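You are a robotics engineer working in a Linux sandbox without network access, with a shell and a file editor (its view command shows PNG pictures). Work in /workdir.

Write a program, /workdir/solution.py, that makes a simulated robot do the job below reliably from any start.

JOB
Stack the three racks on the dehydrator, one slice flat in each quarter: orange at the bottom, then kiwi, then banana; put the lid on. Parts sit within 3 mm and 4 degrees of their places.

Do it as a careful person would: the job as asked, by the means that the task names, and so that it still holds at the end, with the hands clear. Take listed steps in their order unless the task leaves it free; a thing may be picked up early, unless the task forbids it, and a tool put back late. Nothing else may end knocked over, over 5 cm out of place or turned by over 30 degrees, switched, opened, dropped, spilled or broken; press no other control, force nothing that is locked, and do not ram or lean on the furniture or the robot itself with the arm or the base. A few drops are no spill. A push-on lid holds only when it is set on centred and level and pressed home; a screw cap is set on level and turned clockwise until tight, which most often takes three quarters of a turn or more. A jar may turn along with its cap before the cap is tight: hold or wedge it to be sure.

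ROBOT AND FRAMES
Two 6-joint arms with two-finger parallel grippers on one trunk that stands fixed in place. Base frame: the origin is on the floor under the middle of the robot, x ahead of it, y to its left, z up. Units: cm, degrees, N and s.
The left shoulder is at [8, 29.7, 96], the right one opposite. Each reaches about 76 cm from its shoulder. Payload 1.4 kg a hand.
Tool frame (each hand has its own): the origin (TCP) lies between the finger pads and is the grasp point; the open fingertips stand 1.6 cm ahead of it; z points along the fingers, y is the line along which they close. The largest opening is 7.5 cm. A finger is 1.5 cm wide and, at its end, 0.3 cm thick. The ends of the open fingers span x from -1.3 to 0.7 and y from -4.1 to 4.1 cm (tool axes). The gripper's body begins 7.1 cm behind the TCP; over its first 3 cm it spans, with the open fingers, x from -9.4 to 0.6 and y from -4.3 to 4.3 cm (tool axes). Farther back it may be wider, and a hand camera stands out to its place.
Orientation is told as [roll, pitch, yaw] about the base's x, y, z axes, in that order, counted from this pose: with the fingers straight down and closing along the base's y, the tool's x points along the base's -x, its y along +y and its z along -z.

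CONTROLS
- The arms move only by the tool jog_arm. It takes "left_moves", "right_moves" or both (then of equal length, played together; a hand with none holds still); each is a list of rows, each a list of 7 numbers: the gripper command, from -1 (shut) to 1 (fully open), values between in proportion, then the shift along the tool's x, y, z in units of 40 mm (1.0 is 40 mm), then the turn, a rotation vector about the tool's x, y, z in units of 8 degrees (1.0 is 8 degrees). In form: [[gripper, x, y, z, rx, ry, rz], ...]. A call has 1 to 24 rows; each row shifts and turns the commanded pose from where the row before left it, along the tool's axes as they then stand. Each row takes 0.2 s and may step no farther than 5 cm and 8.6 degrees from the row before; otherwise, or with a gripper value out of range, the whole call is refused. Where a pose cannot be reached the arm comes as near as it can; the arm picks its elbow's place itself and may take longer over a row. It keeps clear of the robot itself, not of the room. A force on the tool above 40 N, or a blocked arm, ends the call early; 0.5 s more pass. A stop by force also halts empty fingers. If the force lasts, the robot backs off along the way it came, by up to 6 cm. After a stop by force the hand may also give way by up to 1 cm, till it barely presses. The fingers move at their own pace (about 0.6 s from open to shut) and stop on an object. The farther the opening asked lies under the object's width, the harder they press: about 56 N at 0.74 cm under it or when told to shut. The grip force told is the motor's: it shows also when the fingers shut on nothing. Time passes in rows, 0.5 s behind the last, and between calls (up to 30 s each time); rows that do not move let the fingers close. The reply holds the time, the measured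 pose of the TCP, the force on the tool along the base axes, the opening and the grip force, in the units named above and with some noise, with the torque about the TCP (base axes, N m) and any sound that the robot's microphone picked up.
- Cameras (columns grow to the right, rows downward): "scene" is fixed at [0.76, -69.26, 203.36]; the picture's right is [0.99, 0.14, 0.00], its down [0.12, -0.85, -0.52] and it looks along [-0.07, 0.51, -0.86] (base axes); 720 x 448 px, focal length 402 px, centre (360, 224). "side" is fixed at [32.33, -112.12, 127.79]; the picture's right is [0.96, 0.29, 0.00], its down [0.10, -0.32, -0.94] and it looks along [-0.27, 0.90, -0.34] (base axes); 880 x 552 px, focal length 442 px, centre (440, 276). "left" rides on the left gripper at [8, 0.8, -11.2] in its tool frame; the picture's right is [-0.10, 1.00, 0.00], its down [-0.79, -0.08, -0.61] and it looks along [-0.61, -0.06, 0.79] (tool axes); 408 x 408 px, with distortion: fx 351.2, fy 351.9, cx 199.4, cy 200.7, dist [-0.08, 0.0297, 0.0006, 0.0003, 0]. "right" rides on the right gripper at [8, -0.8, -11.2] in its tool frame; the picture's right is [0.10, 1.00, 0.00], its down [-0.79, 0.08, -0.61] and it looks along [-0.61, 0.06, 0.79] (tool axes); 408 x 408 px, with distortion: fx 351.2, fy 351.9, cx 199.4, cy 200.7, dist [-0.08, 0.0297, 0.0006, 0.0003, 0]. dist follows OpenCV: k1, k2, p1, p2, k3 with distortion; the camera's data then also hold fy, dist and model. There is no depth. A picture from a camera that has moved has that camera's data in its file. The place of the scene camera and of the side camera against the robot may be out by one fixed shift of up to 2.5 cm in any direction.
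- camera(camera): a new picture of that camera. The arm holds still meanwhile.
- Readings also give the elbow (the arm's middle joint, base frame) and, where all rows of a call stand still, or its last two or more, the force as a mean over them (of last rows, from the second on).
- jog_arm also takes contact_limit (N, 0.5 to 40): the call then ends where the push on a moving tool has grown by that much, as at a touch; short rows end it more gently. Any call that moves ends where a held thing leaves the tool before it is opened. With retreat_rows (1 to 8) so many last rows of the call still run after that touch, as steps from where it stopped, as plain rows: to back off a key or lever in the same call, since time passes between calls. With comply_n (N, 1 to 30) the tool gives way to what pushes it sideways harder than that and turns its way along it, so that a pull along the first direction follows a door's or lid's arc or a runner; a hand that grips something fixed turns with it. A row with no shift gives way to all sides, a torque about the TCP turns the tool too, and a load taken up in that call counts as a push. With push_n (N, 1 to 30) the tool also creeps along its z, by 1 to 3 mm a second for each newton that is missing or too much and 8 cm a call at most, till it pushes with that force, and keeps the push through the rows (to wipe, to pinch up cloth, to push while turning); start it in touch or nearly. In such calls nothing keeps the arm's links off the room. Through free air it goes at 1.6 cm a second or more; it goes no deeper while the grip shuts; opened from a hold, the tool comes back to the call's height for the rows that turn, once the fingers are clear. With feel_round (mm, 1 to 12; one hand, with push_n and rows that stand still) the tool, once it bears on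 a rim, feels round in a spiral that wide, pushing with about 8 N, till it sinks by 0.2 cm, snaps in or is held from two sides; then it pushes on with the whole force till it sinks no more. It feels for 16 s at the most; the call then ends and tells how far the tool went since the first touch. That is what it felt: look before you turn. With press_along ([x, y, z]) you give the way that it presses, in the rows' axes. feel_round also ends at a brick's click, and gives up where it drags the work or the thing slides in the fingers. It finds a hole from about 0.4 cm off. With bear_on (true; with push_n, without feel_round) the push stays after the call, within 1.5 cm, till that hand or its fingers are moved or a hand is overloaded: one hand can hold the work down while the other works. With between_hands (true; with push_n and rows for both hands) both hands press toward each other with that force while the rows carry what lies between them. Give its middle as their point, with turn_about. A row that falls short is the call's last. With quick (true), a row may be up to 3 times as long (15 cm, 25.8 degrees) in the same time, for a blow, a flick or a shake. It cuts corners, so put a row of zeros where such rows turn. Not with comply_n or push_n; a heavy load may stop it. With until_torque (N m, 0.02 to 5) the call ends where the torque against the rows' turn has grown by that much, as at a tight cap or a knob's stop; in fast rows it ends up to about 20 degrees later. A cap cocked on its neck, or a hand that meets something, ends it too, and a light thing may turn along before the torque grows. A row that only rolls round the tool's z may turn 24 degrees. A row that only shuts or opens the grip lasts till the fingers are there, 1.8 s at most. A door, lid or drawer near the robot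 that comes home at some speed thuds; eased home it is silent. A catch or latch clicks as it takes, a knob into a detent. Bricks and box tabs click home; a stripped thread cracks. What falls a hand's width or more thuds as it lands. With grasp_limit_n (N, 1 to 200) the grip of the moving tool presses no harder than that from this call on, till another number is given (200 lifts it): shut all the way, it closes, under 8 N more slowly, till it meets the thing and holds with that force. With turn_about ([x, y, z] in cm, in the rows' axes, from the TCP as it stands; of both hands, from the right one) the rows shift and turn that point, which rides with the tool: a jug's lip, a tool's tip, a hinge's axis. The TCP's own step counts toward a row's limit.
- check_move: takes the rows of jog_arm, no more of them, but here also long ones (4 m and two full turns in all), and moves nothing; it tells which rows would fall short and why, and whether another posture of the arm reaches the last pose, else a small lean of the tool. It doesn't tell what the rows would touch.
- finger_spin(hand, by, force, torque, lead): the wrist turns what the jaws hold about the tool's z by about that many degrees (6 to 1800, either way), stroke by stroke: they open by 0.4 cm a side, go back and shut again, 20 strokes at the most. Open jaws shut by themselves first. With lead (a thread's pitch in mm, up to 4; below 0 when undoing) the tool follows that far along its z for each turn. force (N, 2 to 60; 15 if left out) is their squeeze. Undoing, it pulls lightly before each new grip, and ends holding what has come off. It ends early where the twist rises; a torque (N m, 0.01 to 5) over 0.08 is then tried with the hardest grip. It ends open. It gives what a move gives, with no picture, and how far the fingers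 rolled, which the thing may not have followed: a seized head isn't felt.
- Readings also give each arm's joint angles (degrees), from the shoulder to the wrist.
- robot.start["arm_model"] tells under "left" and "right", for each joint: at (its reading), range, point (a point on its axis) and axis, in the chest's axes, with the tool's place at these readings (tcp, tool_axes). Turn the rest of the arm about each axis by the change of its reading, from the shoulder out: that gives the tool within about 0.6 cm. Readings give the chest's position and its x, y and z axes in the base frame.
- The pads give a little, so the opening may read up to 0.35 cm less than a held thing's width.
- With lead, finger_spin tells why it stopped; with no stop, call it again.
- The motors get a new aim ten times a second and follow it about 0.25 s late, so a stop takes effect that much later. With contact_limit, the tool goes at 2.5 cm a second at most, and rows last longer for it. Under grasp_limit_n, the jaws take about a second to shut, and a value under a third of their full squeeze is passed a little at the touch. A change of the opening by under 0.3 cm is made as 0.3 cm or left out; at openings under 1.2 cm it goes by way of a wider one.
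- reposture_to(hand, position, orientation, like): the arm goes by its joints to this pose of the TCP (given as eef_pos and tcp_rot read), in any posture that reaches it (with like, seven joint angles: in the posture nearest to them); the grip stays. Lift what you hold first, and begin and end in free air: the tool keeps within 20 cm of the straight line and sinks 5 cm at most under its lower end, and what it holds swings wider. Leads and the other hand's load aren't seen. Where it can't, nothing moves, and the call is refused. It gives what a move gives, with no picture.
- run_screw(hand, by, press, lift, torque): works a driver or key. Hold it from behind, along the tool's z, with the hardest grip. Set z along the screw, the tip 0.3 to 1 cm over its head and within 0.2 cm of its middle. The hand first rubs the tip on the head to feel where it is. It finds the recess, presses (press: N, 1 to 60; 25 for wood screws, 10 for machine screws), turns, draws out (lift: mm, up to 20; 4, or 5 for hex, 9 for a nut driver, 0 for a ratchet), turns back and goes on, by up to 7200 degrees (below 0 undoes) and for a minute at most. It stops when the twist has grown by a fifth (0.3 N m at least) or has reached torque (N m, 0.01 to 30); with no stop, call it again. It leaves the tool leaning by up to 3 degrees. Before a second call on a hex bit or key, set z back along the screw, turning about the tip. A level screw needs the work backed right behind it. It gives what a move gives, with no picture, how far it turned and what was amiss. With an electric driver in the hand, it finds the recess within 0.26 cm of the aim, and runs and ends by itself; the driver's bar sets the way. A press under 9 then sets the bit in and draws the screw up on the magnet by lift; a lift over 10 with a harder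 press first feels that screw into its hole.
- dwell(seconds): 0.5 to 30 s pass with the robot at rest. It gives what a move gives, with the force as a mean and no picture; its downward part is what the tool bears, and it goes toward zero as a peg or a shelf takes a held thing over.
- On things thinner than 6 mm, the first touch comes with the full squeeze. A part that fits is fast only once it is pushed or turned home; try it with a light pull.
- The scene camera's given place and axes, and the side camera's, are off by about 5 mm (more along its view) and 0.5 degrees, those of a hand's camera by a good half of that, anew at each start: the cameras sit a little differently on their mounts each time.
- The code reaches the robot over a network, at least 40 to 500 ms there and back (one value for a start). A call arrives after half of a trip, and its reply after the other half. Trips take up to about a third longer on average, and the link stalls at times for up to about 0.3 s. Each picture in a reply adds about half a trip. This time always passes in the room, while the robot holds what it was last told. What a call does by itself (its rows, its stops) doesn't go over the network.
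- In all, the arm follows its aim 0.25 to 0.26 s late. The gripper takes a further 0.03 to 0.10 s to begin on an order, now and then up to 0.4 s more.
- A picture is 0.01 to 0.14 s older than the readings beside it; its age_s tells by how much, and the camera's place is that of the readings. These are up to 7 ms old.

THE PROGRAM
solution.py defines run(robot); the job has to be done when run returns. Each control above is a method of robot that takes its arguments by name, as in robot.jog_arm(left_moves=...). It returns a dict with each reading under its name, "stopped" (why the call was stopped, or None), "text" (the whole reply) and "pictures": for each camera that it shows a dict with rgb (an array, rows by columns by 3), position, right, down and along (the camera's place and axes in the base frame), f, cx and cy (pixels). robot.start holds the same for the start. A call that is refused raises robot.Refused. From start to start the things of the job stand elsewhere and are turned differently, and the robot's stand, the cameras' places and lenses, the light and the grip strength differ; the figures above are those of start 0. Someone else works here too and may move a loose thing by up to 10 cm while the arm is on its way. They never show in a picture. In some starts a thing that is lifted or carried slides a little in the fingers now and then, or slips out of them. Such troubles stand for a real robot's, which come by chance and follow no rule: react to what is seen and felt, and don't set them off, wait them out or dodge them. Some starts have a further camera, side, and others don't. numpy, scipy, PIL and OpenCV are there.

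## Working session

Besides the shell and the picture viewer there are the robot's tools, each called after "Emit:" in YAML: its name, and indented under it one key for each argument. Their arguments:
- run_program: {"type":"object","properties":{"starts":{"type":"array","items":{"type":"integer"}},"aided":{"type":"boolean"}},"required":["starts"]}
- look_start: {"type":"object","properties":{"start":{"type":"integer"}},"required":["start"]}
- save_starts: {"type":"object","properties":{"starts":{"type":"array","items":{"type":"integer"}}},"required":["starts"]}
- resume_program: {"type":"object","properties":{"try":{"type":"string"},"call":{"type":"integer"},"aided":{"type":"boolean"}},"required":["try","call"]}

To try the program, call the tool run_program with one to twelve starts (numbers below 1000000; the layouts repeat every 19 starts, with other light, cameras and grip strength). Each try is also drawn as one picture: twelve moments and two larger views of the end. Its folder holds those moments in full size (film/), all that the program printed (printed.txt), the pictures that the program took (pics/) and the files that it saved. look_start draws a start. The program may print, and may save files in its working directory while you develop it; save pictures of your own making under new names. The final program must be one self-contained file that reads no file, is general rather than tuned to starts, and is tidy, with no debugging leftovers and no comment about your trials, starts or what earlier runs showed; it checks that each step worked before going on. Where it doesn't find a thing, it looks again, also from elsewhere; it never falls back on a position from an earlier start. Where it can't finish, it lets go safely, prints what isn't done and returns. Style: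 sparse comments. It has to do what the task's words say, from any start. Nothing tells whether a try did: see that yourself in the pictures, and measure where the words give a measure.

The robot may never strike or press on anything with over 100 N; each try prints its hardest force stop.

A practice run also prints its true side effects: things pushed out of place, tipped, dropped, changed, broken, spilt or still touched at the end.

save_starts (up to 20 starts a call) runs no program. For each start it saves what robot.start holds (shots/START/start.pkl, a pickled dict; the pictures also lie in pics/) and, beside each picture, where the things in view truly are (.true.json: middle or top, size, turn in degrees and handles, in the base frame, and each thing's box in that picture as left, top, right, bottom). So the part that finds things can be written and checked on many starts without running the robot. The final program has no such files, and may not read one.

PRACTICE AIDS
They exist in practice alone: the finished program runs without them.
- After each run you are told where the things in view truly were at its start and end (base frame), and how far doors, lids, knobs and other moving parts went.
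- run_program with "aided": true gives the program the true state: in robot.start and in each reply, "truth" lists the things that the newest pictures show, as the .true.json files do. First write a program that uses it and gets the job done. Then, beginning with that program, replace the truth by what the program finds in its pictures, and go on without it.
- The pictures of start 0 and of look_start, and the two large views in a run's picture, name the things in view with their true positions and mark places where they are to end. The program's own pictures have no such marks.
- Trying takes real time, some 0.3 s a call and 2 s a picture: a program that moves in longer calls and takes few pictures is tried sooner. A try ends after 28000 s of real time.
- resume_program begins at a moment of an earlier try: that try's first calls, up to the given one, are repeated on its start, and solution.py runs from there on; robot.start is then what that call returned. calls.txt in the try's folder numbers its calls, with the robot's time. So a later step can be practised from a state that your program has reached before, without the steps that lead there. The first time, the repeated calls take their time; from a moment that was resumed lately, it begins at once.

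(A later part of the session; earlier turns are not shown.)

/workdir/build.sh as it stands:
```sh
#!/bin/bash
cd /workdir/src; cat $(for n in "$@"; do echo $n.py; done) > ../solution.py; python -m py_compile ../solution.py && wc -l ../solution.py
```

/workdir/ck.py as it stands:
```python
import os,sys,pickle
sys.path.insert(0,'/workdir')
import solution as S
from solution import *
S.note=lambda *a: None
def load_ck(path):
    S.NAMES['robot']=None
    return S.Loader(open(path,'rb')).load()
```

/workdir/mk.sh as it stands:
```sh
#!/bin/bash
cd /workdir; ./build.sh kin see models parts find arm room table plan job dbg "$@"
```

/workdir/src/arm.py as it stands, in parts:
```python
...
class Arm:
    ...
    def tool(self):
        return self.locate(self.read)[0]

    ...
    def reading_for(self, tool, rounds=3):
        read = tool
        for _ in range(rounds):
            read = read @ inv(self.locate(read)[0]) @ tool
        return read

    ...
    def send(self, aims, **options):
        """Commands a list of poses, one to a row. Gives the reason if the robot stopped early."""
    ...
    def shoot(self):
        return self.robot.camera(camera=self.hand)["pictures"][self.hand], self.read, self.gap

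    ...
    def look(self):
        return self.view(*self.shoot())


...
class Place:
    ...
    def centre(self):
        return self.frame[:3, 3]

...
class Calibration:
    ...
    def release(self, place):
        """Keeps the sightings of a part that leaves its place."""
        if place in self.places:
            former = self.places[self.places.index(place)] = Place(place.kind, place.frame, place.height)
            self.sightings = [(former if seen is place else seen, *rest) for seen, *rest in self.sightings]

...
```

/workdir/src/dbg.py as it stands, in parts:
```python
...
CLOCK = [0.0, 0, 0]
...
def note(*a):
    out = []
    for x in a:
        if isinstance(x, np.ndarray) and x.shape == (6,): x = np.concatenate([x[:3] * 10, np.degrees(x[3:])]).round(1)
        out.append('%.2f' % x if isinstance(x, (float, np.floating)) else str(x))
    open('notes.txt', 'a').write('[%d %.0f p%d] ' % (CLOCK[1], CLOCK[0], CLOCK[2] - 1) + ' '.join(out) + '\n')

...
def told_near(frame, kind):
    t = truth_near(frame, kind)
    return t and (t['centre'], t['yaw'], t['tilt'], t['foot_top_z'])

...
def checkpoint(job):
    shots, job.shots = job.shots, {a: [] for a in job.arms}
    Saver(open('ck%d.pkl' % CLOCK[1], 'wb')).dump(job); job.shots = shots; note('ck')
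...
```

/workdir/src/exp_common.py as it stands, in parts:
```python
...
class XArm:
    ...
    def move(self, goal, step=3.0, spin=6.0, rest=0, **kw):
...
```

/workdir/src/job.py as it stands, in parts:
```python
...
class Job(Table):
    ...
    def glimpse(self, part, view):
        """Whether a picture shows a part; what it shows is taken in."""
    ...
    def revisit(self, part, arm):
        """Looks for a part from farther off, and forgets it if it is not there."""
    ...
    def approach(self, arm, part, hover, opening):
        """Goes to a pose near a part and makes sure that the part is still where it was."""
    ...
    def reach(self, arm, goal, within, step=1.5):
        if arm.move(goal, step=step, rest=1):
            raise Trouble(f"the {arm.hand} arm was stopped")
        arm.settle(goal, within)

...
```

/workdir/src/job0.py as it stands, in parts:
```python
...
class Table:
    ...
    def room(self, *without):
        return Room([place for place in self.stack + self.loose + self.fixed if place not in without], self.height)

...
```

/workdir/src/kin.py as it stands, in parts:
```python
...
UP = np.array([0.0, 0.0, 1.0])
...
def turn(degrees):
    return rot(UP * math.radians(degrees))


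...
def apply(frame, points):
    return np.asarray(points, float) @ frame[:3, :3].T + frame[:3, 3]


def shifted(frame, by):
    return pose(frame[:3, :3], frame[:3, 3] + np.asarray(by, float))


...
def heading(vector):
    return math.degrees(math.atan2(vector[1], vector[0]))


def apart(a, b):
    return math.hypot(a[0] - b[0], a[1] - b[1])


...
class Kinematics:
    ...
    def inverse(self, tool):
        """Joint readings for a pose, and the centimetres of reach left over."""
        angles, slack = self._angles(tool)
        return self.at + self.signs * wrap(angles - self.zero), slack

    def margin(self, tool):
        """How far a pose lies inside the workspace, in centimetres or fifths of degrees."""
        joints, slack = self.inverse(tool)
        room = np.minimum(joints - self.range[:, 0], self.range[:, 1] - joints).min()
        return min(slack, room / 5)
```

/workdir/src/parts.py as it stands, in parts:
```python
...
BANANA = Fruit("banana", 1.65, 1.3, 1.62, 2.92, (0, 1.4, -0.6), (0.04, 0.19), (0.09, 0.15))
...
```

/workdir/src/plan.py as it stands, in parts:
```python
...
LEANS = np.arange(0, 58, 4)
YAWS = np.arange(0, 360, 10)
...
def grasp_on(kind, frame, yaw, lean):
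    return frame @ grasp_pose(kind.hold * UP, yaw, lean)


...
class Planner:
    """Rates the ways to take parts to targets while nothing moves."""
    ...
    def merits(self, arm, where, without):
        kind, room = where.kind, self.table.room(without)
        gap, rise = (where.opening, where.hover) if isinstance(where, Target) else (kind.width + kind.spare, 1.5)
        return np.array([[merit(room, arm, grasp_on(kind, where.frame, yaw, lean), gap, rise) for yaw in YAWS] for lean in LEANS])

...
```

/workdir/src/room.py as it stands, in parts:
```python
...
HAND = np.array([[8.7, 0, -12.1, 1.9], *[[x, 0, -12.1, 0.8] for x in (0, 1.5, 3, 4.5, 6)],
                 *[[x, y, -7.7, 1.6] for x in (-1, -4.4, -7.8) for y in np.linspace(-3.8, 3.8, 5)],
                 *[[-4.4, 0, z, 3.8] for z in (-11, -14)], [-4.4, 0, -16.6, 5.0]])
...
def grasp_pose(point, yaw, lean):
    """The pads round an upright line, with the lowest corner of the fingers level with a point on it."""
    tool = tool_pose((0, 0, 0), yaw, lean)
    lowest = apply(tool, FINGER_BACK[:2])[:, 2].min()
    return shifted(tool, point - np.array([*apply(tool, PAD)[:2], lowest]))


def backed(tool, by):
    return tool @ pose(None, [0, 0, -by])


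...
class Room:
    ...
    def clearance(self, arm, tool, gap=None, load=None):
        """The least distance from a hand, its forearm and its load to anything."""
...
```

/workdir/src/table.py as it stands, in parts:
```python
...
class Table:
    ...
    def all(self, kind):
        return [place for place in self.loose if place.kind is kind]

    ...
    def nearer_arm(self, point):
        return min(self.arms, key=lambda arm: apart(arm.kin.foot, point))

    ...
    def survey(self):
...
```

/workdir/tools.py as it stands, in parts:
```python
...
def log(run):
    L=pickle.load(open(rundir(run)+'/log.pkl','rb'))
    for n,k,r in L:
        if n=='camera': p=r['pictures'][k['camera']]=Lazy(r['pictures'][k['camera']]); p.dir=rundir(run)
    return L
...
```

Emit:
resume_program:
  try: "011_start18"
  call: 53
  aided: true

```text
start 18: the program ran to its end; ended at 376 s after 212 calls; force stops 0; side effects: dry banana4 broken; picture: runs/013_start18/film.png
truly, at the start (base frame, cm): dehydrator base middle [53.6, 16.9, 78.2], turned -93.0 degrees; drying rack middle [52.0, 42.2, 76.0], turned -86.0 degrees; orange slice middle [58.5, 1.6, 75.0], turned 87.0 degrees; orange slice middle [58.1, -5.7, 75.0], turned 137.0 degrees; orange slice middle [57.6, -13.1, 75.0], turned -173.0 degrees; orange slice middle [57.2, -20.5, 75.0], turned -123.0 degrees; drying rack middle [73.9, 40.2, 76.0], turned 175.0 degrees; kiwi slice middle [51.5, 2.1, 75.0], turned 87.0 degrees; kiwi slice middle [51.1, -5.3, 75.0], turned 137.0 degrees; kiwi slice middle [50.6, -12.7, 75.0], turned -173.0 degrees; kiwi slice middle [50.2, -20.1, 75.0], turned -123.0 degrees; drying rack middle [52.4, 64.5, 76.0], turned 176.0 degrees; banana slice middle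 [45.5, 2.4, 75.1], turned 87.0 degrees; banana slice middle [45.1, -5.0, 75.1], turned 137.0 degrees; banana slice middle [44.7, -12.4, 75.1], turned -173.0 degrees; banana slice middle [44.2, -19.7, 75.1], turned -123.0 degrees
truly, at the end (base frame, cm): dehydrator base middle [53.6, 16.9, 78.2], turned -93.0 degrees; drying rack middle [52.0, 42.2, 76.0], turned -86.0 degrees; orange slice middle [58.5, 1.6, 75.0], turned 87.0 degrees; orange slice middle [58.1, -5.7, 75.0], turned 137.0 degrees; orange slice middle [57.6, -13.1, 75.0], turned -173.0 degrees; orange slice middle [57.4, -20.5, 75.0], turned -123.0 degrees; drying rack middle [73.9, 40.2, 76.0], turned 175.0 degrees; kiwi slice middle [51.5, 2.1, 75.0], turned 87.0 degrees; kiwi slice middle [51.1, -5.3, 75.0], turned 137.0 degrees; kiwi slice middle [50.6, -12.7, 75.0], turned -173.0 degrees; kiwi slice middle [50.3, -20.1, 75.0], turned -123.0 degrees; drying rack middle [52.4, 64.5, 76.0], turned 176.0 degrees; banana slice middle [45.5, 2.4, 75.1], turned 87.0 degrees; banana slice middle [45.4, -4.9, 75.1], turned 136.0 degrees; banana slice middle [44.8, -12.2, 75.1], turned -173.0 degrees; banana slice middle [44.3, -19.6, 75.1], turned -120.0 degrees
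```

```bash
cd /workdir; cut -c1-140 $(ls -d runs/* | tail -1)/notes.txt | cut -d']' -f2-
```

```text
 at 12 [-1.4, -0.4, 0.7] ([45.1, -5.0, 75.1], 137.0, 0, [74.5, 75.8])
 banana 1.00 3.80/0.1 2.87/3.0 2.87/2.7 [45.1, -4.9, 75.1]
 banana 1.00 3.86/0.0 2.72/4.4 2.72/5.1 [45.1, -5.0, 75.1]
 banana 1.00 3.91/0.0 3.06/2.1 3.06/1.0 [45.1, -5.0, 75.2]
 banana 1.00 4.05/0.1 2.74/4.4 2.74/4.9 [45.1, -5.0, 75.1]
 banana 1.50 4.14/0.1 2.81/3.3 2.81/3.1 [45.1, -5.0, 75.1]
 banana 1.50 4.22/0.1 3.04/1.0 3.04/1.6 [45.1, -5.0, 75.1]
 banana 1.50 4.24/0.1 3.06/1.0 3.06/1.4 [45.1, -5.0, 75.1]
 banana 1.50 4.35/0.0 2.87/4.8 2.83/3.2 [45.1, -5.0, 75.2]
 banana 1.50 4.43/0.0 2.98/2.1 2.98/2.0 [45.1, -4.9, 75.1]
 banana 1.50 4.48/0.0 3.00/1.2 3.00/1.4 [45.1, -4.9, 75.2]
 up 3.00/1.3 ([45.0, -5.0, 77.8], 137.0, 0, [77.2, 78.5])
 3.91/0.0
 at 12 [-1.0, -0.7, 0.3] ([44.6, -12.4, 75.1], -173.0, 0, [74.5, 75.8])
 banana 2.20 3.70/0.0 2.64/6.2 2.64/5.6 [44.6, -12.3, 75.1]
 banana 2.20 3.86/0.0 2.98/1.6 2.98/2.1 [44.6, -12.3, 75.1]
 banana 2.20 3.97/0.1 2.77/3.4 2.77/3.7 [44.6, -12.3, 75.1]
 banana 2.20 4.07/0.1 2.75/3.6 2.75/3.7 [44.6, -12.3, 75.1]
 banana 2.20 4.16/0.1 2.98/1.5 2.98/1.7 [44.6, -12.3, 75.1]
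 banana 2.20 4.20/0.0 2.77/12.5 2.64/6.4 [44.6, -12.3, 75.1]
 banana 2.20 4.26/0.0 2.75/4.4 2.74/4.3 [44.6, -12.3, 75.1]
 banana 2.20 4.33/0.1 2.81/3.1 2.81/3.4 [44.6, -12.3, 75.1]
 up 2.81/3.3 ([44.6, -12.3, 77.9], -174.0, 0, [77.2, 78.5])
 3.91/0.0
 at 12 [-2.4, -0.1, 0.8] ([44.2, -19.7, 75.1], -123.0, 0, [74.5, 75.8])
 banana 3.20 3.82/0.0 2.74/9.1 2.68/5.5 [44.3, -19.6, 75.2]
 banana 3.20 3.88/0.1 2.70/4.7 2.70/5.4 [44.3, -19.6, 75.2]
 banana 3.20 4.01/0.0 2.79/3.8 2.79/3.6 [44.3, -19.6, 75.2]
 banana 3.20 4.08/0.1 2.77/3.9 2.77/4.4 [44.3, -19.6, 75.2]
 banana 3.20 4.08/0.1 2.94/1.9 2.41/19.7 [44.3, -19.6, 75.1]
 banana 3.20 4.22/0.0 2.41/7.1 2.41/6.7 [44.3, -19.6, 75.1]
 banana 3.20 4.31/0.0 2.55/5.6 2.53/5.4 [44.3, -19.6, 75.2]
 banana 3.20 4.33/0.0 2.55/4.4 2.55/4.8 [44.3, -19.6, 75.2]
 up 2.55/5.2 ([44.2, -19.7, 77.8], -120.0, 0, [77.2, 78.5])
 3.93/0.1
 at 12 [-1.0, -1.1, 0.2] ([50.2, -20.1, 75.0], -123.0, 0, [74.5, 75.6])
 kiwi 1.50 5.04/0.1 4.10/1.8 4.10/2.9 [50.3, -20.2, 75.0]
 kiwi 1.50 5.21/0.0 4.14/2.0 4.14/1.8 [50.3, -20.2, 75.0]
 kiwi 1.50 5.24/0.0 3.90/3.9 3.90/3.9 [50.3, -20.2, 75.0]
 kiwi 1.50 5.30/0.0 4.08/4.5 4.07/1.9 [50.3, -20.2, 75.0]
 kiwi 2.20 5.45/0.0 4.03/6.4 3.95/3.3 [50.3, -20.2, 75.0]
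 kiwi 2.20 5.45/0.1 3.99/5.3 3.95/3.3 [50.3, -20.2, 75.0]
 kiwi 2.20 5.55/0.1 3.95/3.8 3.95/3.5 [50.3, -20.2, 75.0]
 kiwi 2.20 5.64/0.2 4.10/1.7 4.10/2.5 [50.3, -20.1, 75.0]
 up 4.10/2.2 ([50.2, -20.2, 77.6], -123.0, 0, [77.0, 78.2])
 5.21/0.0
 at 16 [-2.2, -0.2, 0.6] ([57.2, -20.5, 75.0], -123.0, 0, [74.5, 75.6])
 orange 1.50 5.91/0.0 5.26/3.8 5.26/3.6 [57.2, -20.5, 75.0]
 orange 1.50 6.06/0.0 5.40/1.1 5.40/0.9 [57.2, -20.5, 75.1]
 orange 1.50 6.19/0.0 5.34/2.1 5.34/2.1 [57.2, -20.6, 75.1]
 orange 1.50 6.23/0.1 5.38/1.1 5.38/1.2 [57.3, -20.6, 75.1]
 orange 1.50 6.37/0.0 5.24/4.1 5.24/4.3 [57.3, -20.6, 75.1]
 orange 1.50 6.44/0.0 5.22/5.0 5.22/4.4 [57.4, -20.4, 75.3]
 orange 2.20 6.42/0.1 5.30/3.1 5.30/3.1 [57.4, -20.4, 75.1]
 orange 2.20 6.59/0.2 5.34/1.5 5.34/1.8 [57.4, -20.4, 75.0]
 orange 2.20 6.63/0.0 5.22/5.0 5.22/4.8 [57.4, -20.4, 75.1]
 orange 2.20 6.73/0.0 5.28/2.9 5.28/2.9 [57.3, -20.4, 75.2]
 orange 2.20 6.78/0.1 5.34/2.3 5.34/2.5 [57.3, -20.4, 75.1]
 orange 2.20 6.82/0.1 5.36/1.4 5.36/1.5 [57.4, -20.5, 75.0]
 up 5.36/2.4 ([57.2, -20.5, 77.6], -123.0, 0, [77.1, 78.2])
 6.06/0.1
 pressed 0.40 [0.29 0.1  0.09] [-3.24, -0.34, 3.95]
 pressed 1.00 [0.8  0.17 0.04] [-0.14, -0.35, 3.6]
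 pressed 1.60 [ 1.4   0.32 -0.04] [-1.77, -0.35, 5.44]
 drag [ 0.37 -1.65 -0.03] [1.91, 0.24, 5.97]
 drag [-2.29 -3.66 -1.28] [3.08, 0.96, 0.34]
 drag [-3.8  -5.67 -1.3 ] [2.81, 1.05, 0.69]
 drag [-5.13 -7.6  -1.32] [2.86, 1.15, 0.65]
 lid moved [ 0.34 -0.14  0.  ] -6.51 [-5.86 -8.1   0.  ]
 DONE
```

```bash
cd /workdir && python -c "
from ck import *
job=load_ck('runs/011_start1/ck51.pkl'); arm=job.right
part=job.all(Lid)[0]; room=job.room(); yaw=heading(part.centre-arm.kin.foot); d=apart(part.centre,arm.kin.foot); way=turn(yaw)[:,0]
print(d, arm.errors[6:9], arm.errors[12:15])
for hold in (0.6,1.2,1.8):
  for lean in (48,52,56,58,60,62,64):
    for short in np.arange(-2,8,.05):
        t=grasp_pose(part.centre+hold*UP-short*way,yaw,lean)
        if arm.margin(t)>0.1: break
    cam=apply(t,HAND[0,:3])
    print(hold,lean,'pad reach %.1f'%(d-short),'cam bottom %.1f'%(cam[2]-1.9-job.height),'at %.1f'%apart(cam,arm.kin.foot),arm.kin.inverse(arm.reading_for(t))[0].round())
print(arm.kin.range)
"
```

```text
74.3437736900951 [-0.04 -0.14  0.01] [-0.02 -0.   -0.17]
0.6 48 pad reach 69.2 cam bottom 3.3 at 53.5 [16. 85. 21. 23. 91.  3.]
0.6 52 pad reach 70.5 cam bottom 2.2 at 54.7 [16. 86. 21. 18. 91.  3.]
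0.6 56 pad reach 71.8 cam bottom 1.1 at 55.9 [16. 88. 21. 12. 91.  3.]
0.6 58 pad reach 72.4 cam bottom 0.6 at 56.5 [16. 89. 21. 10. 91.  3.]
0.6 60 pad reach 72.9 cam bottom 0.0 at 57.1 [16. 90. 21.  7. 91.  3.]
0.6 62 pad reach 73.4 cam bottom -0.5 at 57.6 [16. 90. 21.  4. 91.  3.]
0.6 64 pad reach 73.9 cam bottom -1.1 at 58.1 [16. 91. 22.  1. 91.  3.]
1.2 48 pad reach 69.2 cam bottom 3.9 at 53.5 [16. 85. 21. 24. 91.  3.]
1.2 52 pad reach 70.5 cam bottom 2.8 at 54.7 [16. 86. 21. 18. 91.  3.]
1.2 56 pad reach 71.8 cam bottom 1.7 at 55.9 [16. 87. 22. 13. 91.  3.]
1.2 58 pad reach 72.4 cam bottom 1.2 at 56.5 [16. 88. 21. 10. 91.  3.]
1.2 60 pad reach 72.9 cam bottom 0.6 at 57.1 [16. 88. 22.  7. 91.  3.]
1.2 62 pad reach 73.5 cam bottom 0.1 at 57.7 [16. 90. 21.  5. 91.  3.]
1.2 64 pad reach 73.9 cam bottom -0.5 at 58.2 [16. 90. 22.  2. 91.  3.]
1.8 48 pad reach 69.1 cam bottom 4.5 at 53.5 [16. 84. 22. 24. 91.  3.]
1.8 52 pad reach 70.5 cam bottom 3.4 at 54.7 [16. 85. 21. 19. 91.  3.]
1.8 56 pad reach 71.8 cam bottom 2.3 at 56.0 [16. 87. 21. 14. 91.  3.]
1.8 58 pad reach 72.4 cam bottom 1.8 at 56.6 [16. 88. 20. 11. 91.  3.]
1.8 60 pad reach 73.0 cam bottom 1.2 at 57.1 [16. 88. 21.  8. 91.  3.]
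1.8 62 pad reach 73.5 cam bottom 0.7 at 57.7 [16. 88. 22.  5. 91.  3.]
1.8 64 pad reach 74.0 cam bottom 0.1 at 58.2 [16. 89. 22.  2. 91.  3.]
[[-148.  173.]
 [ -88.  118.]
 [   2.  175.]
 [ -88.   88.]
 [   2.  178.]
 [-118.  118.]]
```

```bash
cd /workdir && cat > src/exp8.py <<'E'

def EXP(job):
    job.survey(); checkpoint(job)
    part = job.all(Lid)[0]; arm = job.nearer_arm(part.centre)
    note("lid", part.centre, part.yaw, [apart(a.kin.foot, part.centre) for a in job.arms])
    F = lambda: arm.reply.get(f"{arm.hand}_mean force")
    for lean, claw, press, sign in ((56, 0.0, 1.2, 1), (48, 3.0, 1.2, -1), (40, 3.0, 1.2, 1), (56, 3.0, 2.5, -1)):
      try:
        yaw = heading(part.centre - arm.kin.foot); way = -turn(yaw)[:, 0]
        hook = grasp_pose(part.centre + 5.5 * way, yaw, lean)
        if arm.margin(hook) < 0.2: hook = grasp_pose(part.centre + 7 * way, yaw, lean)
        if arm.margin(hook) < 0.2 or job.room().clearance(arm, hook, claw) < 0: note('skip', lean, arm.margin(hook), job.room().clearance(arm, hook, claw)); continue
        job.approach(arm, part, shifted(backed(hook, 3), 3.5 * UP), claw)
        job.reach(arm, shifted(hook, 0.6 * UP), 0.25)
        low = shifted(hook, -press * UP + 0.7 * press * way)
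        arm.move(low, step=0.3, rest=3)
        note("pressed", lean, claw, press, arm.tool[:3, 3] - hook[:3, 3], F())
        side = np.cross(UP, way) * sign
        for k in (1, 2):
            arm.move(shifted(low, 2 * k * side), step=0.4, rest=3)
            note("drag", arm.tool[:3, 3] - hook[:3, 3], F())
        arm.move(shifted(backed(arm.tool, 3), 4 * UP), rest=1)
        before = part.centre.copy(); job.calibration.release(part); part.sighting = None
        job.glimpse(part, arm.look()) or job.revisit(part, arm)
        note("lid moved", part.centre - before, part.yaw)
      except Trouble as t: note('TROUBLE', t)
    def g(o, rows=2, **k):
        arm.opening = o
        s = arm.send([arm.aim] * rows, **k)
        return '%.2f/%.1f%s' % (arm.gap, arm.reply[arm.hand + '_grasp_force'], '!' if s else '')
    for k, part in enumerate(sorted(job.all(BANANA), key=lambda p: -p.centre[1])):
        arm = job.nearer_arm(part.centre); fruit = BANANA
        m = Planner(job).merits(arm, part, part) - abs(LEANS - 12)[:, None] / 30
        i, j = np.unravel_index(m.argmax(), m.shape); yaw, lean = YAWS[j], LEANS[i]
        try: job.approach(arm, part, backed(grasp_on(fruit, part.frame, yaw, lean), 6), fruit.width + 1.1)
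        except Trouble as t: note('TROUBLE', t); continue
        goal = grasp_on(fruit, part.likely, yaw, lean)
        job.reach(arm, backed(goal, 1.8), 0.2); job.reach(arm, goal, 0.12, step=0.6)
        start = (3.66, 3.74, 3.82, 3.9)[k]
        out = []
        for n in range(14):
            t = CLOCK[0]; a = g(start, 1); b = g(0, 1, grasp_limit_n=1.0); c = g(0, 3)
            out.append((a, b, c))
        note('BAN', k, arm.hand, start, out)
        arm.move(shifted(goal, 3 * UP), step=0.8); arm.shoot()
        note('up', g(0), told_near(part.frame, fruit))
        arm.move(shifted(goal, 0.1 * UP), step=0.8, rest=1)
        g(fruit.width + 0.6)
        arm.move(backed(goal, 4)); arm.shoot()
E
./mk.sh exp8
```

```text
1996 ../solution.py
```

Emit:
run_program:
  starts: [6,15,18,3]
  aided: true

```text
start 6: the program ran to its end; ended at 153 s after 88 calls; force stops 0; side effects: none; picture: runs/014_start6/film.png
truly, at the start (base frame, cm): dehydrator base middle [53.6, 19.1, 78.2], turned -82.0 degrees; drying rack middle [47.8, 40.6, 76.0], turned -86.0 degrees; orange slice middle [57.2, 1.4, 75.0], turned 92.0 degrees; orange slice middle [57.5, -6.0, 75.0], turned 142.0 degrees; orange slice middle [57.7, -13.3, 75.0], turned -168.0 degrees; orange slice middle [58.0, -20.7, 75.0], turned -118.0 degrees; drying rack middle [72.1, 43.9, 76.0], turned 17.0 degrees; kiwi slice middle [50.2, 1.2, 75.0], turned 92.0 degrees; kiwi slice middle [50.5, -6.2, 75.0], turned 142.0 degrees; kiwi slice middle [50.7, -13.6, 75.0], turned -168.0 degrees; kiwi slice middle [51.0, -21.0, 75.0], turned -118.0 degrees; drying rack middle [46.9, 62.8, 76.0], turned -101.0 degrees; banana slice middle [44.2, 1.0, 75.1], turned 92.0 degrees; banana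 slice middle [44.5, -6.4, 75.1], turned 142.0 degrees; banana slice middle [44.7, -13.8, 75.1], turned -168.0 degrees; banana slice middle [45.0, -21.2, 75.1], turned -118.0 degrees
truly, at the end (base frame, cm): dehydrator base middle [48.2, 17.5, 78.2], turned -82.0 degrees; drying rack middle [47.8, 40.6, 76.0], turned -86.0 degrees; orange slice middle [57.2, 1.4, 75.0], turned 92.0 degrees; orange slice middle [57.5, -6.0, 75.0], turned 142.0 degrees; orange slice middle [57.7, -13.3, 75.0], turned -168.0 degrees; orange slice middle [58.0, -20.7, 75.0], turned -118.0 degrees; drying rack middle [72.1, 43.9, 76.0], turned 17.0 degrees; kiwi slice middle [50.2, 1.2, 75.0], turned 92.0 degrees; kiwi slice middle [50.5, -6.2, 75.0], turned 142.0 degrees; kiwi slice middle [50.7, -13.6, 75.0], turned -168.0 degrees; kiwi slice middle [51.0, -21.0, 75.0], turned -118.0 degrees; drying rack middle [46.9, 62.8, 76.0], turned -101.0 degrees; banana slice middle [44.2, 1.0, 75.1], turned 92.0 degrees; banana slice middle [44.5, -6.4, 75.1], turned 142.0 degrees; banana slice middle [44.7, -13.8, 75.1], turned -168.0 degrees; banana slice middle [45.0, -21.2, 75.1], turned -118.0 degrees

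start 15: the program ran to its end; ended at 487 s after 279 calls; force stops 0; side effects: dry banana3 broken; dry banana4 broken; picture: runs/014_start15/film.png
truly, at the start (base frame, cm): dehydrator base middle [52.0, 30.3, 78.2], turned -96.0 degrees; drying rack middle [50.4, 51.8, 76.0], turned -96.0 degrees; orange slice middle [55.0, 12.2, 75.0], turned 89.0 degrees; orange slice middle [54.9, 4.8, 75.0], turned 139.0 degrees; orange slice middle [54.8, -2.6, 75.0], turned -171.0 degrees; orange slice middle [54.7, -10.0, 75.0], turned -121.0 degrees; drying rack middle [71.6, 53.1, 76.0], turned -99.0 degrees; kiwi slice middle [48.0, 12.3, 75.0], turned 89.0 degrees; kiwi slice middle [47.9, 4.9, 75.0], turned 139.0 degrees; kiwi slice middle [47.8, -2.5, 75.0], turned -171.0 degrees; kiwi slice middle [47.7, -9.9, 75.0], turned -121.0 degrees; drying rack middle [50.4, 72.3, 76.0], turned -90.0 degrees; banana slice middle [40.7, 11.2, 75.1], turned 47.0 degrees; banana slice middle [41.9, 5.0, 75.1], turned 139.0 degrees; banana slice middle [41.8, -2.4, 75.1], turned -171.0 degrees; banana slice middle [41.7, -9.8, 75.1], turned -121.0 degrees
truly, at the end (base frame, cm): dehydrator base middle [52.0, 30.3, 78.2], turned -96.0 degrees; drying rack middle [50.4, 51.8, 76.0], turned -96.0 degrees; orange slice middle [55.0, 12.2, 75.0], turned 89.0 degrees; orange slice middle [54.9, 4.8, 75.0], turned 139.0 degrees; orange slice middle [54.8, -2.6, 75.0], turned -171.0 degrees; orange slice middle [54.7, -10.0, 75.0], turned -121.0 degrees; drying rack middle [71.6, 53.1, 76.0], turned -99.0 degrees; kiwi slice middle [48.0, 12.3, 75.0], turned 89.0 degrees; kiwi slice middle [47.9, 4.9, 75.0], turned 139.0 degrees; kiwi slice middle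 [47.8, -2.5, 75.0], turned -171.0 degrees; kiwi slice middle [47.7, -9.9, 75.0], turned -121.0 degrees; drying rack middle [50.4, 72.3, 76.0], turned -90.0 degrees; banana slice middle [40.6, 11.4, 75.1], turned 47.0 degrees; banana slice middle [42.4, 4.7, 75.1], turned 139.0 degrees; banana slice middle [42.0, -2.5, 75.1], turned -170.0 degrees; banana slice middle [41.8, -9.9, 75.1], turned -123.0 degrees

start 18: the program ran to its end; ended at 442 s after 292 calls; force stops 0; side effects: dry banana2 broken; dry banana3 broken; picture: runs/014_start18/film.png
truly, at the start (base frame, cm): dehydrator base middle [53.6, 16.9, 78.2], turned -93.0 degrees; drying rack middle [52.0, 42.2, 76.0], turned -86.0 degrees; orange slice middle [58.5, 1.6, 75.0], turned 87.0 degrees; orange slice middle [58.1, -5.7, 75.0], turned 137.0 degrees; orange slice middle [57.6, -13.1, 75.0], turned -173.0 degrees; orange slice middle [57.2, -20.5, 75.0], turned -123.0 degrees; drying rack middle [73.9, 40.2, 76.0], turned 175.0 degrees; kiwi slice middle [51.5, 2.1, 75.0], turned 87.0 degrees; kiwi slice middle [51.1, -5.3, 75.0], turned 137.0 degrees; kiwi slice middle [50.6, -12.7, 75.0], turned -173.0 degrees; kiwi slice middle [50.2, -20.1, 75.0], turned -123.0 degrees; drying rack middle [52.4, 64.5, 76.0], turned 176.0 degrees; banana slice middle [45.5, 2.4, 75.1], turned 87.0 degrees; banana slice middle [45.1, -5.0, 75.1], turned 137.0 degrees; banana slice middle [44.7, -12.4, 75.1], turned -173.0 degrees; banana slice middle [44.2, -19.7, 75.1], turned -123.0 degrees
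truly, at the end (base frame, cm): dehydrator base middle [53.6, 16.9, 78.2], turned -93.0 degrees; drying rack middle [52.0, 42.2, 76.0], turned -86.0 degrees; orange slice middle [58.5, 1.6, 75.0], turned 87.0 degrees; orange slice middle [58.1, -5.7, 75.0], turned 137.0 degrees; orange slice middle [57.6, -13.1, 75.0], turned -173.0 degrees; orange slice middle [57.2, -20.5, 75.0], turned -123.0 degrees; drying rack middle [73.9, 40.2, 76.0], turned 175.0 degrees; kiwi slice middle [51.5, 2.1, 75.0], turned 87.0 degrees; kiwi slice middle [51.1, -5.3, 75.0], turned 137.0 degrees; kiwi slice middle [50.6, -12.7, 75.0], turned -173.0 degrees; kiwi slice middle [50.2, -20.1, 75.0], turned -123.0 degrees; drying rack middle [52.4, 64.5, 76.0], turned 176.0 degrees; banana slice middle [45.8, 2.4, 75.1], turned 84.0 degrees; banana slice middle [45.6, -4.7, 75.1], turned 137.0 degrees; banana slice middle [45.1, -12.0, 75.1], turned -174.0 degrees; banana slice middle [44.3, -19.8, 75.1], turned -122.0 degrees

start 3: the program ran to its end; ended at 403 s after 293 calls; force stops 0; side effects: dry banana2 broken; dry banana4 broken; picture: runs/014_start3/film.png
truly, at the start (base frame, cm): dehydrator base middle [55.7, 9.7, 78.2], turned 179.0 degrees; drying rack middle [48.6, 34.1, 76.0], turned -99.0 degrees; orange slice middle [56.1, -8.2, 75.0], turned 90.0 degrees; orange slice middle [56.1, -15.6, 75.0], turned 140.0 degrees; orange slice middle [56.1, -23.0, 75.0], turned -170.0 degrees; orange slice middle [56.1, -30.4, 75.0], turned -120.0 degrees; drying rack middle [72.0, 34.9, 76.0], turned 167.0 degrees; kiwi slice middle [49.1, -8.2, 75.0], turned 90.0 degrees; kiwi slice middle [49.1, -15.6, 75.0], turned 140.0 degrees; kiwi slice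 middle [49.1, -23.0, 75.0], turned -170.0 degrees; kiwi slice middle [49.1, -30.4, 75.0], turned -120.0 degrees; drying rack middle [53.5, 60.7, 76.0], turned 144.0 degrees; banana slice middle [43.1, -8.2, 75.1], turned 90.0 degrees; banana slice middle [43.1, -15.6, 75.1], turned 140.0 degrees; banana slice middle [43.1, -23.0, 75.1], turned -170.0 degrees; banana slice middle [41.0, -31.9, 75.1], turned 151.0 degrees
truly, at the end (base frame, cm): dehydrator base middle [55.7, 9.7, 78.2], turned 179.0 degrees; drying rack middle [48.6, 34.1, 76.0], turned -99.0 degrees; orange slice middle [56.1, -8.2, 75.0], turned 90.0 degrees; orange slice middle [56.1, -15.6, 75.0], turned 140.0 degrees; orange slice middle [56.1, -23.0, 75.0], turned -170.0 degrees; orange slice middle [56.1, -30.4, 75.0], turned -120.0 degrees; drying rack middle [72.0, 34.9, 76.0], turned 167.0 degrees; kiwi slice middle [49.1, -8.2, 75.0], turned 90.0 degrees; kiwi slice middle [49.1, -15.6, 75.0], turned 140.0 degrees; kiwi slice middle [49.1, -23.0, 75.0], turned -170.0 degrees; kiwi slice middle [49.1, -30.4, 75.0], turned -120.0 degrees; drying rack middle [53.5, 60.7, 76.0], turned 144.0 degrees; banana slice middle [43.1, -8.2, 75.1], turned 92.0 degrees; banana slice middle [43.2, -15.7, 75.1], turned 137.0 degrees; banana slice middle [43.1, -23.1, 75.1], turned -170.0 degrees; banana slice middle [40.9, -31.9, 75.5], turned 146.0 degrees
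```

```bash
cd /workdir; for s in 6 15 18 3; do echo == $s; sed -n '/ lid \[/,$p' runs/014_start$s/notes.txt | grep -v "BAN\|up " | cut -d']' -f2- | cut -c1-110; done; python - <<'E'
import re
for s in (6,15,18,3):
    for l in open(f'/workdir/runs/014_start{s}/notes.txt'):
        if 'BAN' in l:
            o=eval(l[l.index('[(') :]); print(s,l.split()[4:7],'open',o[3][0][:4],' '.join((b[:4]+'>' if abs(float(b[:4])-float(c[:4]))>.12 else '')+c for a,b,c in o))
E
```

```text
== 6
 lid [ 76.68 -16.7   77.37] 14.71 [84.7139376729622, 71.90496899622642]
 skip 56 6.35 -0.99
 TROUBLE the lid lies elsewhere
 pressed 40 3.00 1.20 [-0.04  0.09 -0.24] [-1.32, 0.2, 8.6]
 drag [ 0.3  -1.16 -0.13] [-2.6, 1.49, 4.74]
 drag [ 0.88 -3.11 -0.07] [-3.22, 1.33, 4.51]
 lid moved [ 0.96 -1.57 -0.08] 17.77
 skip 56 4.21 -1.62
 forget banana [43.82 -4.25 76.65]
 forget banana [44.53 -0.58 76.65]
 unseen banana
 forget kiwi [50.85 -7.45 76.45]
 forget banana [44.68 -7.58 76.65]
 TROUBLE the banana is gone from its place
 unseen banana
 forget kiwi [ 49.95 -11.77  76.45]
 forget kiwi [50.47 -0.42 76.45]
 TROUBLE the banana is gone from its place
 unseen banana
 TROUBLE the banana is gone from its place
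 forget banana [ 44.57 -21.84  76.65]
 forget banana [ 44.78 -14.31  76.65]
 unseen banana
 TROUBLE the banana is gone from its place
 unseen banana
 TROUBLE the banana is gone from its place
 DONE
== 15
 lid [75.58 -3.36 75.25] 9.88 [77.16063039698929, 74.50846800255385]
 skip 56 3.24 -1.06
 pressed 48 3.00 1.20 [0.4  0.18 0.12] [2.28, 1.07, 3.53]
 drag [-0.4   1.93  0.09] [0.35, 0.28, 3.63]
 drag [-1.14  3.86  0.11] [0.77, -0.12, 3.4]
 lid moved [-0.12  0.21  0.01] 9.30
 skip 40 -0.77 1.00
 skip 56 3.27 -1.06
 DONE
== 18
 lid [ 74.72 -11.91  75.19] -6.24 [80.48987262223692, 71.07023403247256]
 skip 56 6.31 -0.63
 pressed 48 3.00 1.20 [0.51 0.1  0.14] [1.78, 1.02, 4.09]
 drag [-0.16  2.    0.1 ] [-0.35, -0.34, 3.33]
 drag [-0.77  4.09  0.1 ] [-1.48, -0.48, 3.82]
 lid moved [-0.08  0.19  0.06] -6.58
 pressed 40 3.00 1.20 [ 0.16  0.06 -0.02] [-1.37, -0.15, 10.1]
 drag [ 0.64 -1.33 -0.  ] [-3.24, 1.17, 5.69]
 drag [ 1.28 -3.15  0.01] [-2.7, 1.75, 5.65]
 lid moved [ 1.08 -2.48 -0.04] -2.84
 skip 56 5.84 -1.06
 DONE
== 3
 lid [ 73.23 -15.15  75.29] -2.68 [80.96404020208276, 68.84543908931167]
 moved lid [  6.1 -61.2   1.9  -0.5  -0.3  -0.3]
 TROUBLE the lid lies elsewhere
 pressed 48 3.00 1.20 [ 0.33 -0.05  0.05] [1.13, 0.32, 3.58]
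 drag [0.03 1.89 0.06] [1.54, -0.19, 3.75]
 drag [-0.29  3.78  0.03] [-0.84, -0.36, 3.55]
 lid moved [ 0.06  0.07 -0.02] -3.04
 pressed 40 3.00 1.20 [ 0.04 -0.04 -0.11] [-1.38, 0.19, 8.52]
 drag [ 0.49 -1.5  -0.06] [-1.84, 1.47, 4.15]
 drag [ 0.77 -3.31 -0.07] [-2.63, 1.91, 4.06]
 lid moved [ 0.94 -2.02 -0.  ] -0.04
 skip 56 9.01 -1.06
 forget banana [ 42.15 -15.52  75.78]
 DONE
15 ['0', 'left', '3.66'] open 3.69 3.12/0.6 2.96/2.1 2.99/1.8 3.12/0.6 3.04/0.9 3.04/0.6 3.07/0.7 3.09/0.8 3.02/1.7 3.04/1.0 3.07/0.9 3.07/0.6 3.09/0.7 3.12/0.7
15 ['1', 'left', '3.74'] open 3.80 3.04/1.8 2.78/4.0 3.09/0.3 2.81/3.2 3.04/1.0 3.04/0.9 2.78/3.5 2.76>2.55/5.4 2.78/2.1 2.81/1.7 2.86/1.2 2.89/1.2 2.91/0.9 2.83/1.3
15 ['2', 'right', '3.82'] open 3.82 2.96/2.4 2.60>2.13/1.9 2.63>2.24/5.4 2.31/3.7 2.63>2.16/1.7 2.52/2.0 2.63>2.18/5.6 2.24/5.1 2.55/1.1 2.57/0.4 2.57/0.3 2.60/0.4 2.63>2.24/4.5 2.37/1.8
15 ['3', 'right', '3.90'] open 3.93 3.09/0.9 3.02/1.5 2.78>2.63/4.7 2.94/0.9 3.04>2.34/0.9 2.70/1.2 2.70/1.2 2.73/0.1 2.65/1.0 2.68/1.1 2.60/1.9 2.73/1.0 2.65/0.9 2.76>2.21/5.8
18 ['0', 'left', '3.66'] open 3.67 3.12/1.1 3.04/1.5 3.06/1.3 3.08/1.0 3.00/1.7 3.02/1.2 3.06/1.4 2.98/1.9 3.10/0.8 3.12/0.9 3.04/1.5 3.08/1.4 3.08/1.3 3.10/0.7
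18 ['1', 'right', '3.74'] open 3.72 3.04/1.4 2.81/3.7 3.14/0.6 3.14/0.5 3.06/1.1 2.75/4.8 3.15>2.72/5.4 3.14/1.2 3.06/1.0 3.17>2.75/4.3 2.89>2.45/7.4 2.91>2.49/5.0 2.51>2.05/20.1 2.24/3.9
18 ['2', 'right', '3.82'] open 3.78 2.91/2.6 2.87/2.9 3.10/1.6 2.74/4.7 2.91/2.8 3.12/1.1 2.89/2.9 2.74/5.4 2.89/2.8 2.62>2.41/6.4 2.85/1.3 2.87/0.5 2.89/0.6 2.91/0.8
18 ['3', 'right', '3.90'] open 3.90 3.12/1.0 2.87/3.2 3.00/1.3 2.74>2.62/5.6 3.04/0.8 3.06/0.7 2.98/0.8 3.00/1.4 2.93/1.4 3.06/0.9 3.06/0.8 2.98/1.3 3.00/1.6 3.02/1.2
3 ['0', 'right', '3.66'] open 3.66 3.10/0.3 3.04/1.1 3.07/1.2 3.00/1.6 3.10/0.9 3.04/1.3 3.04/1.1 3.07/0.5 3.10/0.9 3.10/0.9 3.14/0.4 2.84/2.7 3.04/0.9 3.07/1.6
3 ['1', 'right', '3.74'] open 3.73 3.00/1.3 3.04/1.1 3.14>2.74/4.3 3.14>2.71/4.1 3.04/1.1 3.07/1.3 2.77>2.48/3.7 2.44/5.1 2.84/0.8 2.87/0.6 2.87>2.18/4.0 2.54/1.7 2.57/1.5 2.61/1.4
3 ['2', 'right', '3.82'] open 3.83 3.14/1.5 2.87/3.4 2.84/3.0 2.77/3.8 3.00/1.2 2.87/3.1 3.00/1.6 2.87/3.2 2.81/3.6 2.87/2.7 3.00>2.84/3.0 2.90/2.5 2.84/3.4 2.77/4.6
3 ['3', 'right', '3.90'] open 3.89 2.77>2.44/5.5 2.77/1.5 2.71/1.9 2.74/1.6 2.77/1.4 2.71/1.3 2.74/1.2 2.74/1.0 2.97/1.4 2.71/1.4 2.74/1.4 2.57/2.9 2.71/2.3 2.74/1.3
```

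```bash
cd /workdir && sed -n '1,/ lid \[/p' runs/014_start6/notes.txt | cut -c1-130; python -c "
from tools import *
L=log((14,6)); last=None
for i,(n,k,r) in enumerate(L):
    b=[t['centre'] for t in r.get('truth',[]) if 'base' in t['name']]
    if b and b!=last: print(i,n,b,r.get('left_eef_pos'),r.get('right_eef_pos')); last=b
"
```

```text
[0 0 p-1] mount left 0.71 [ 0.15 -0.1   0.01]
[0 0 p-1] mount right 0.83 [ 0.05 -0.09  0.29]
[3 5 p0] base left 0.36 70 [-6.2  6.2  5.  -0.9 -5.3 -0.5]
[5 7 p1] base left 0.92 168 [ 1.6  0.8  4.8 -0.9 -0.3 -0.3]
[7 11 p2] base left 0.45 89 [-9.7  7.3 11.4 -0.7  0.3  0.4]
[9 14 p3] base left
[11 16 p4] base left 0.97 176 [-53.5  -7.2  -6.    0.6   0.3   0.3]
[11 16 p4] moved dehydrator [-53.5  -7.2  -6.    0.6   0.3   0.3]
[11 16 p4] mount left 0.89 [ 0.15 -0.09  0.03]
[31 39 p14] found rack 0.67 0.99 643 [71.5  46.42 76.11] 0.30
[31 39 p14] found rack 0.50 1.00 430 [44.45 63.34 75.39] 0.75
[31 39 p14] found rack 0.42 1.00 403 [45.17 40.58 75.2 ] 0.59
[35 53 p15] base right
[37 56 p16] base right 0.36 67 [-10.7 -10.    1.4   2.3   1.7   1.1]
[39 60 p17] base right 0.36 67 [-29.7 -10.2  11.2   0.3  -0.3   0.1]
[39 60 p17] moved dehydrator [-29.7 -10.2  11.2   0.3  -0.3   0.1]
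[41 62 p18] base right
[43 64 p19] base right 0.39 76 [  9.4 -23.1  17.7   0.1   0.1   0. ]
[43 64 p19] moved dehydrator [  9.4 -23.1  17.7   0.1   0.1   0. ]
[45 67 p20] base right
[45 67 p20] mount right 0.90 [ 0.06 -0.11  0.26]
[57 81 p26] found lid 0.70 1.00 83 [ 77.08 -17.31  75.85] 0.38
[57 81 p26] tray [48.17 -9.4  75.92] 3.50 (17.22285270690918, 34.10451126098633)
[57 81 p26] ck
[57 81 p26] lid [ 76.68 -16.7   77.37] 14.71 [84.7139376729622, 71.90496899622642]
0 start [[53.6, 19.1, 78.2]] [33.31, 21.27, 98.94] [27.69, -43.75, 102.05]
8 jog_arm [[48.2, 17.5, 78.2]] [48.43, 20.18, 87.17] [23.37, -50.59, 99.06]
```

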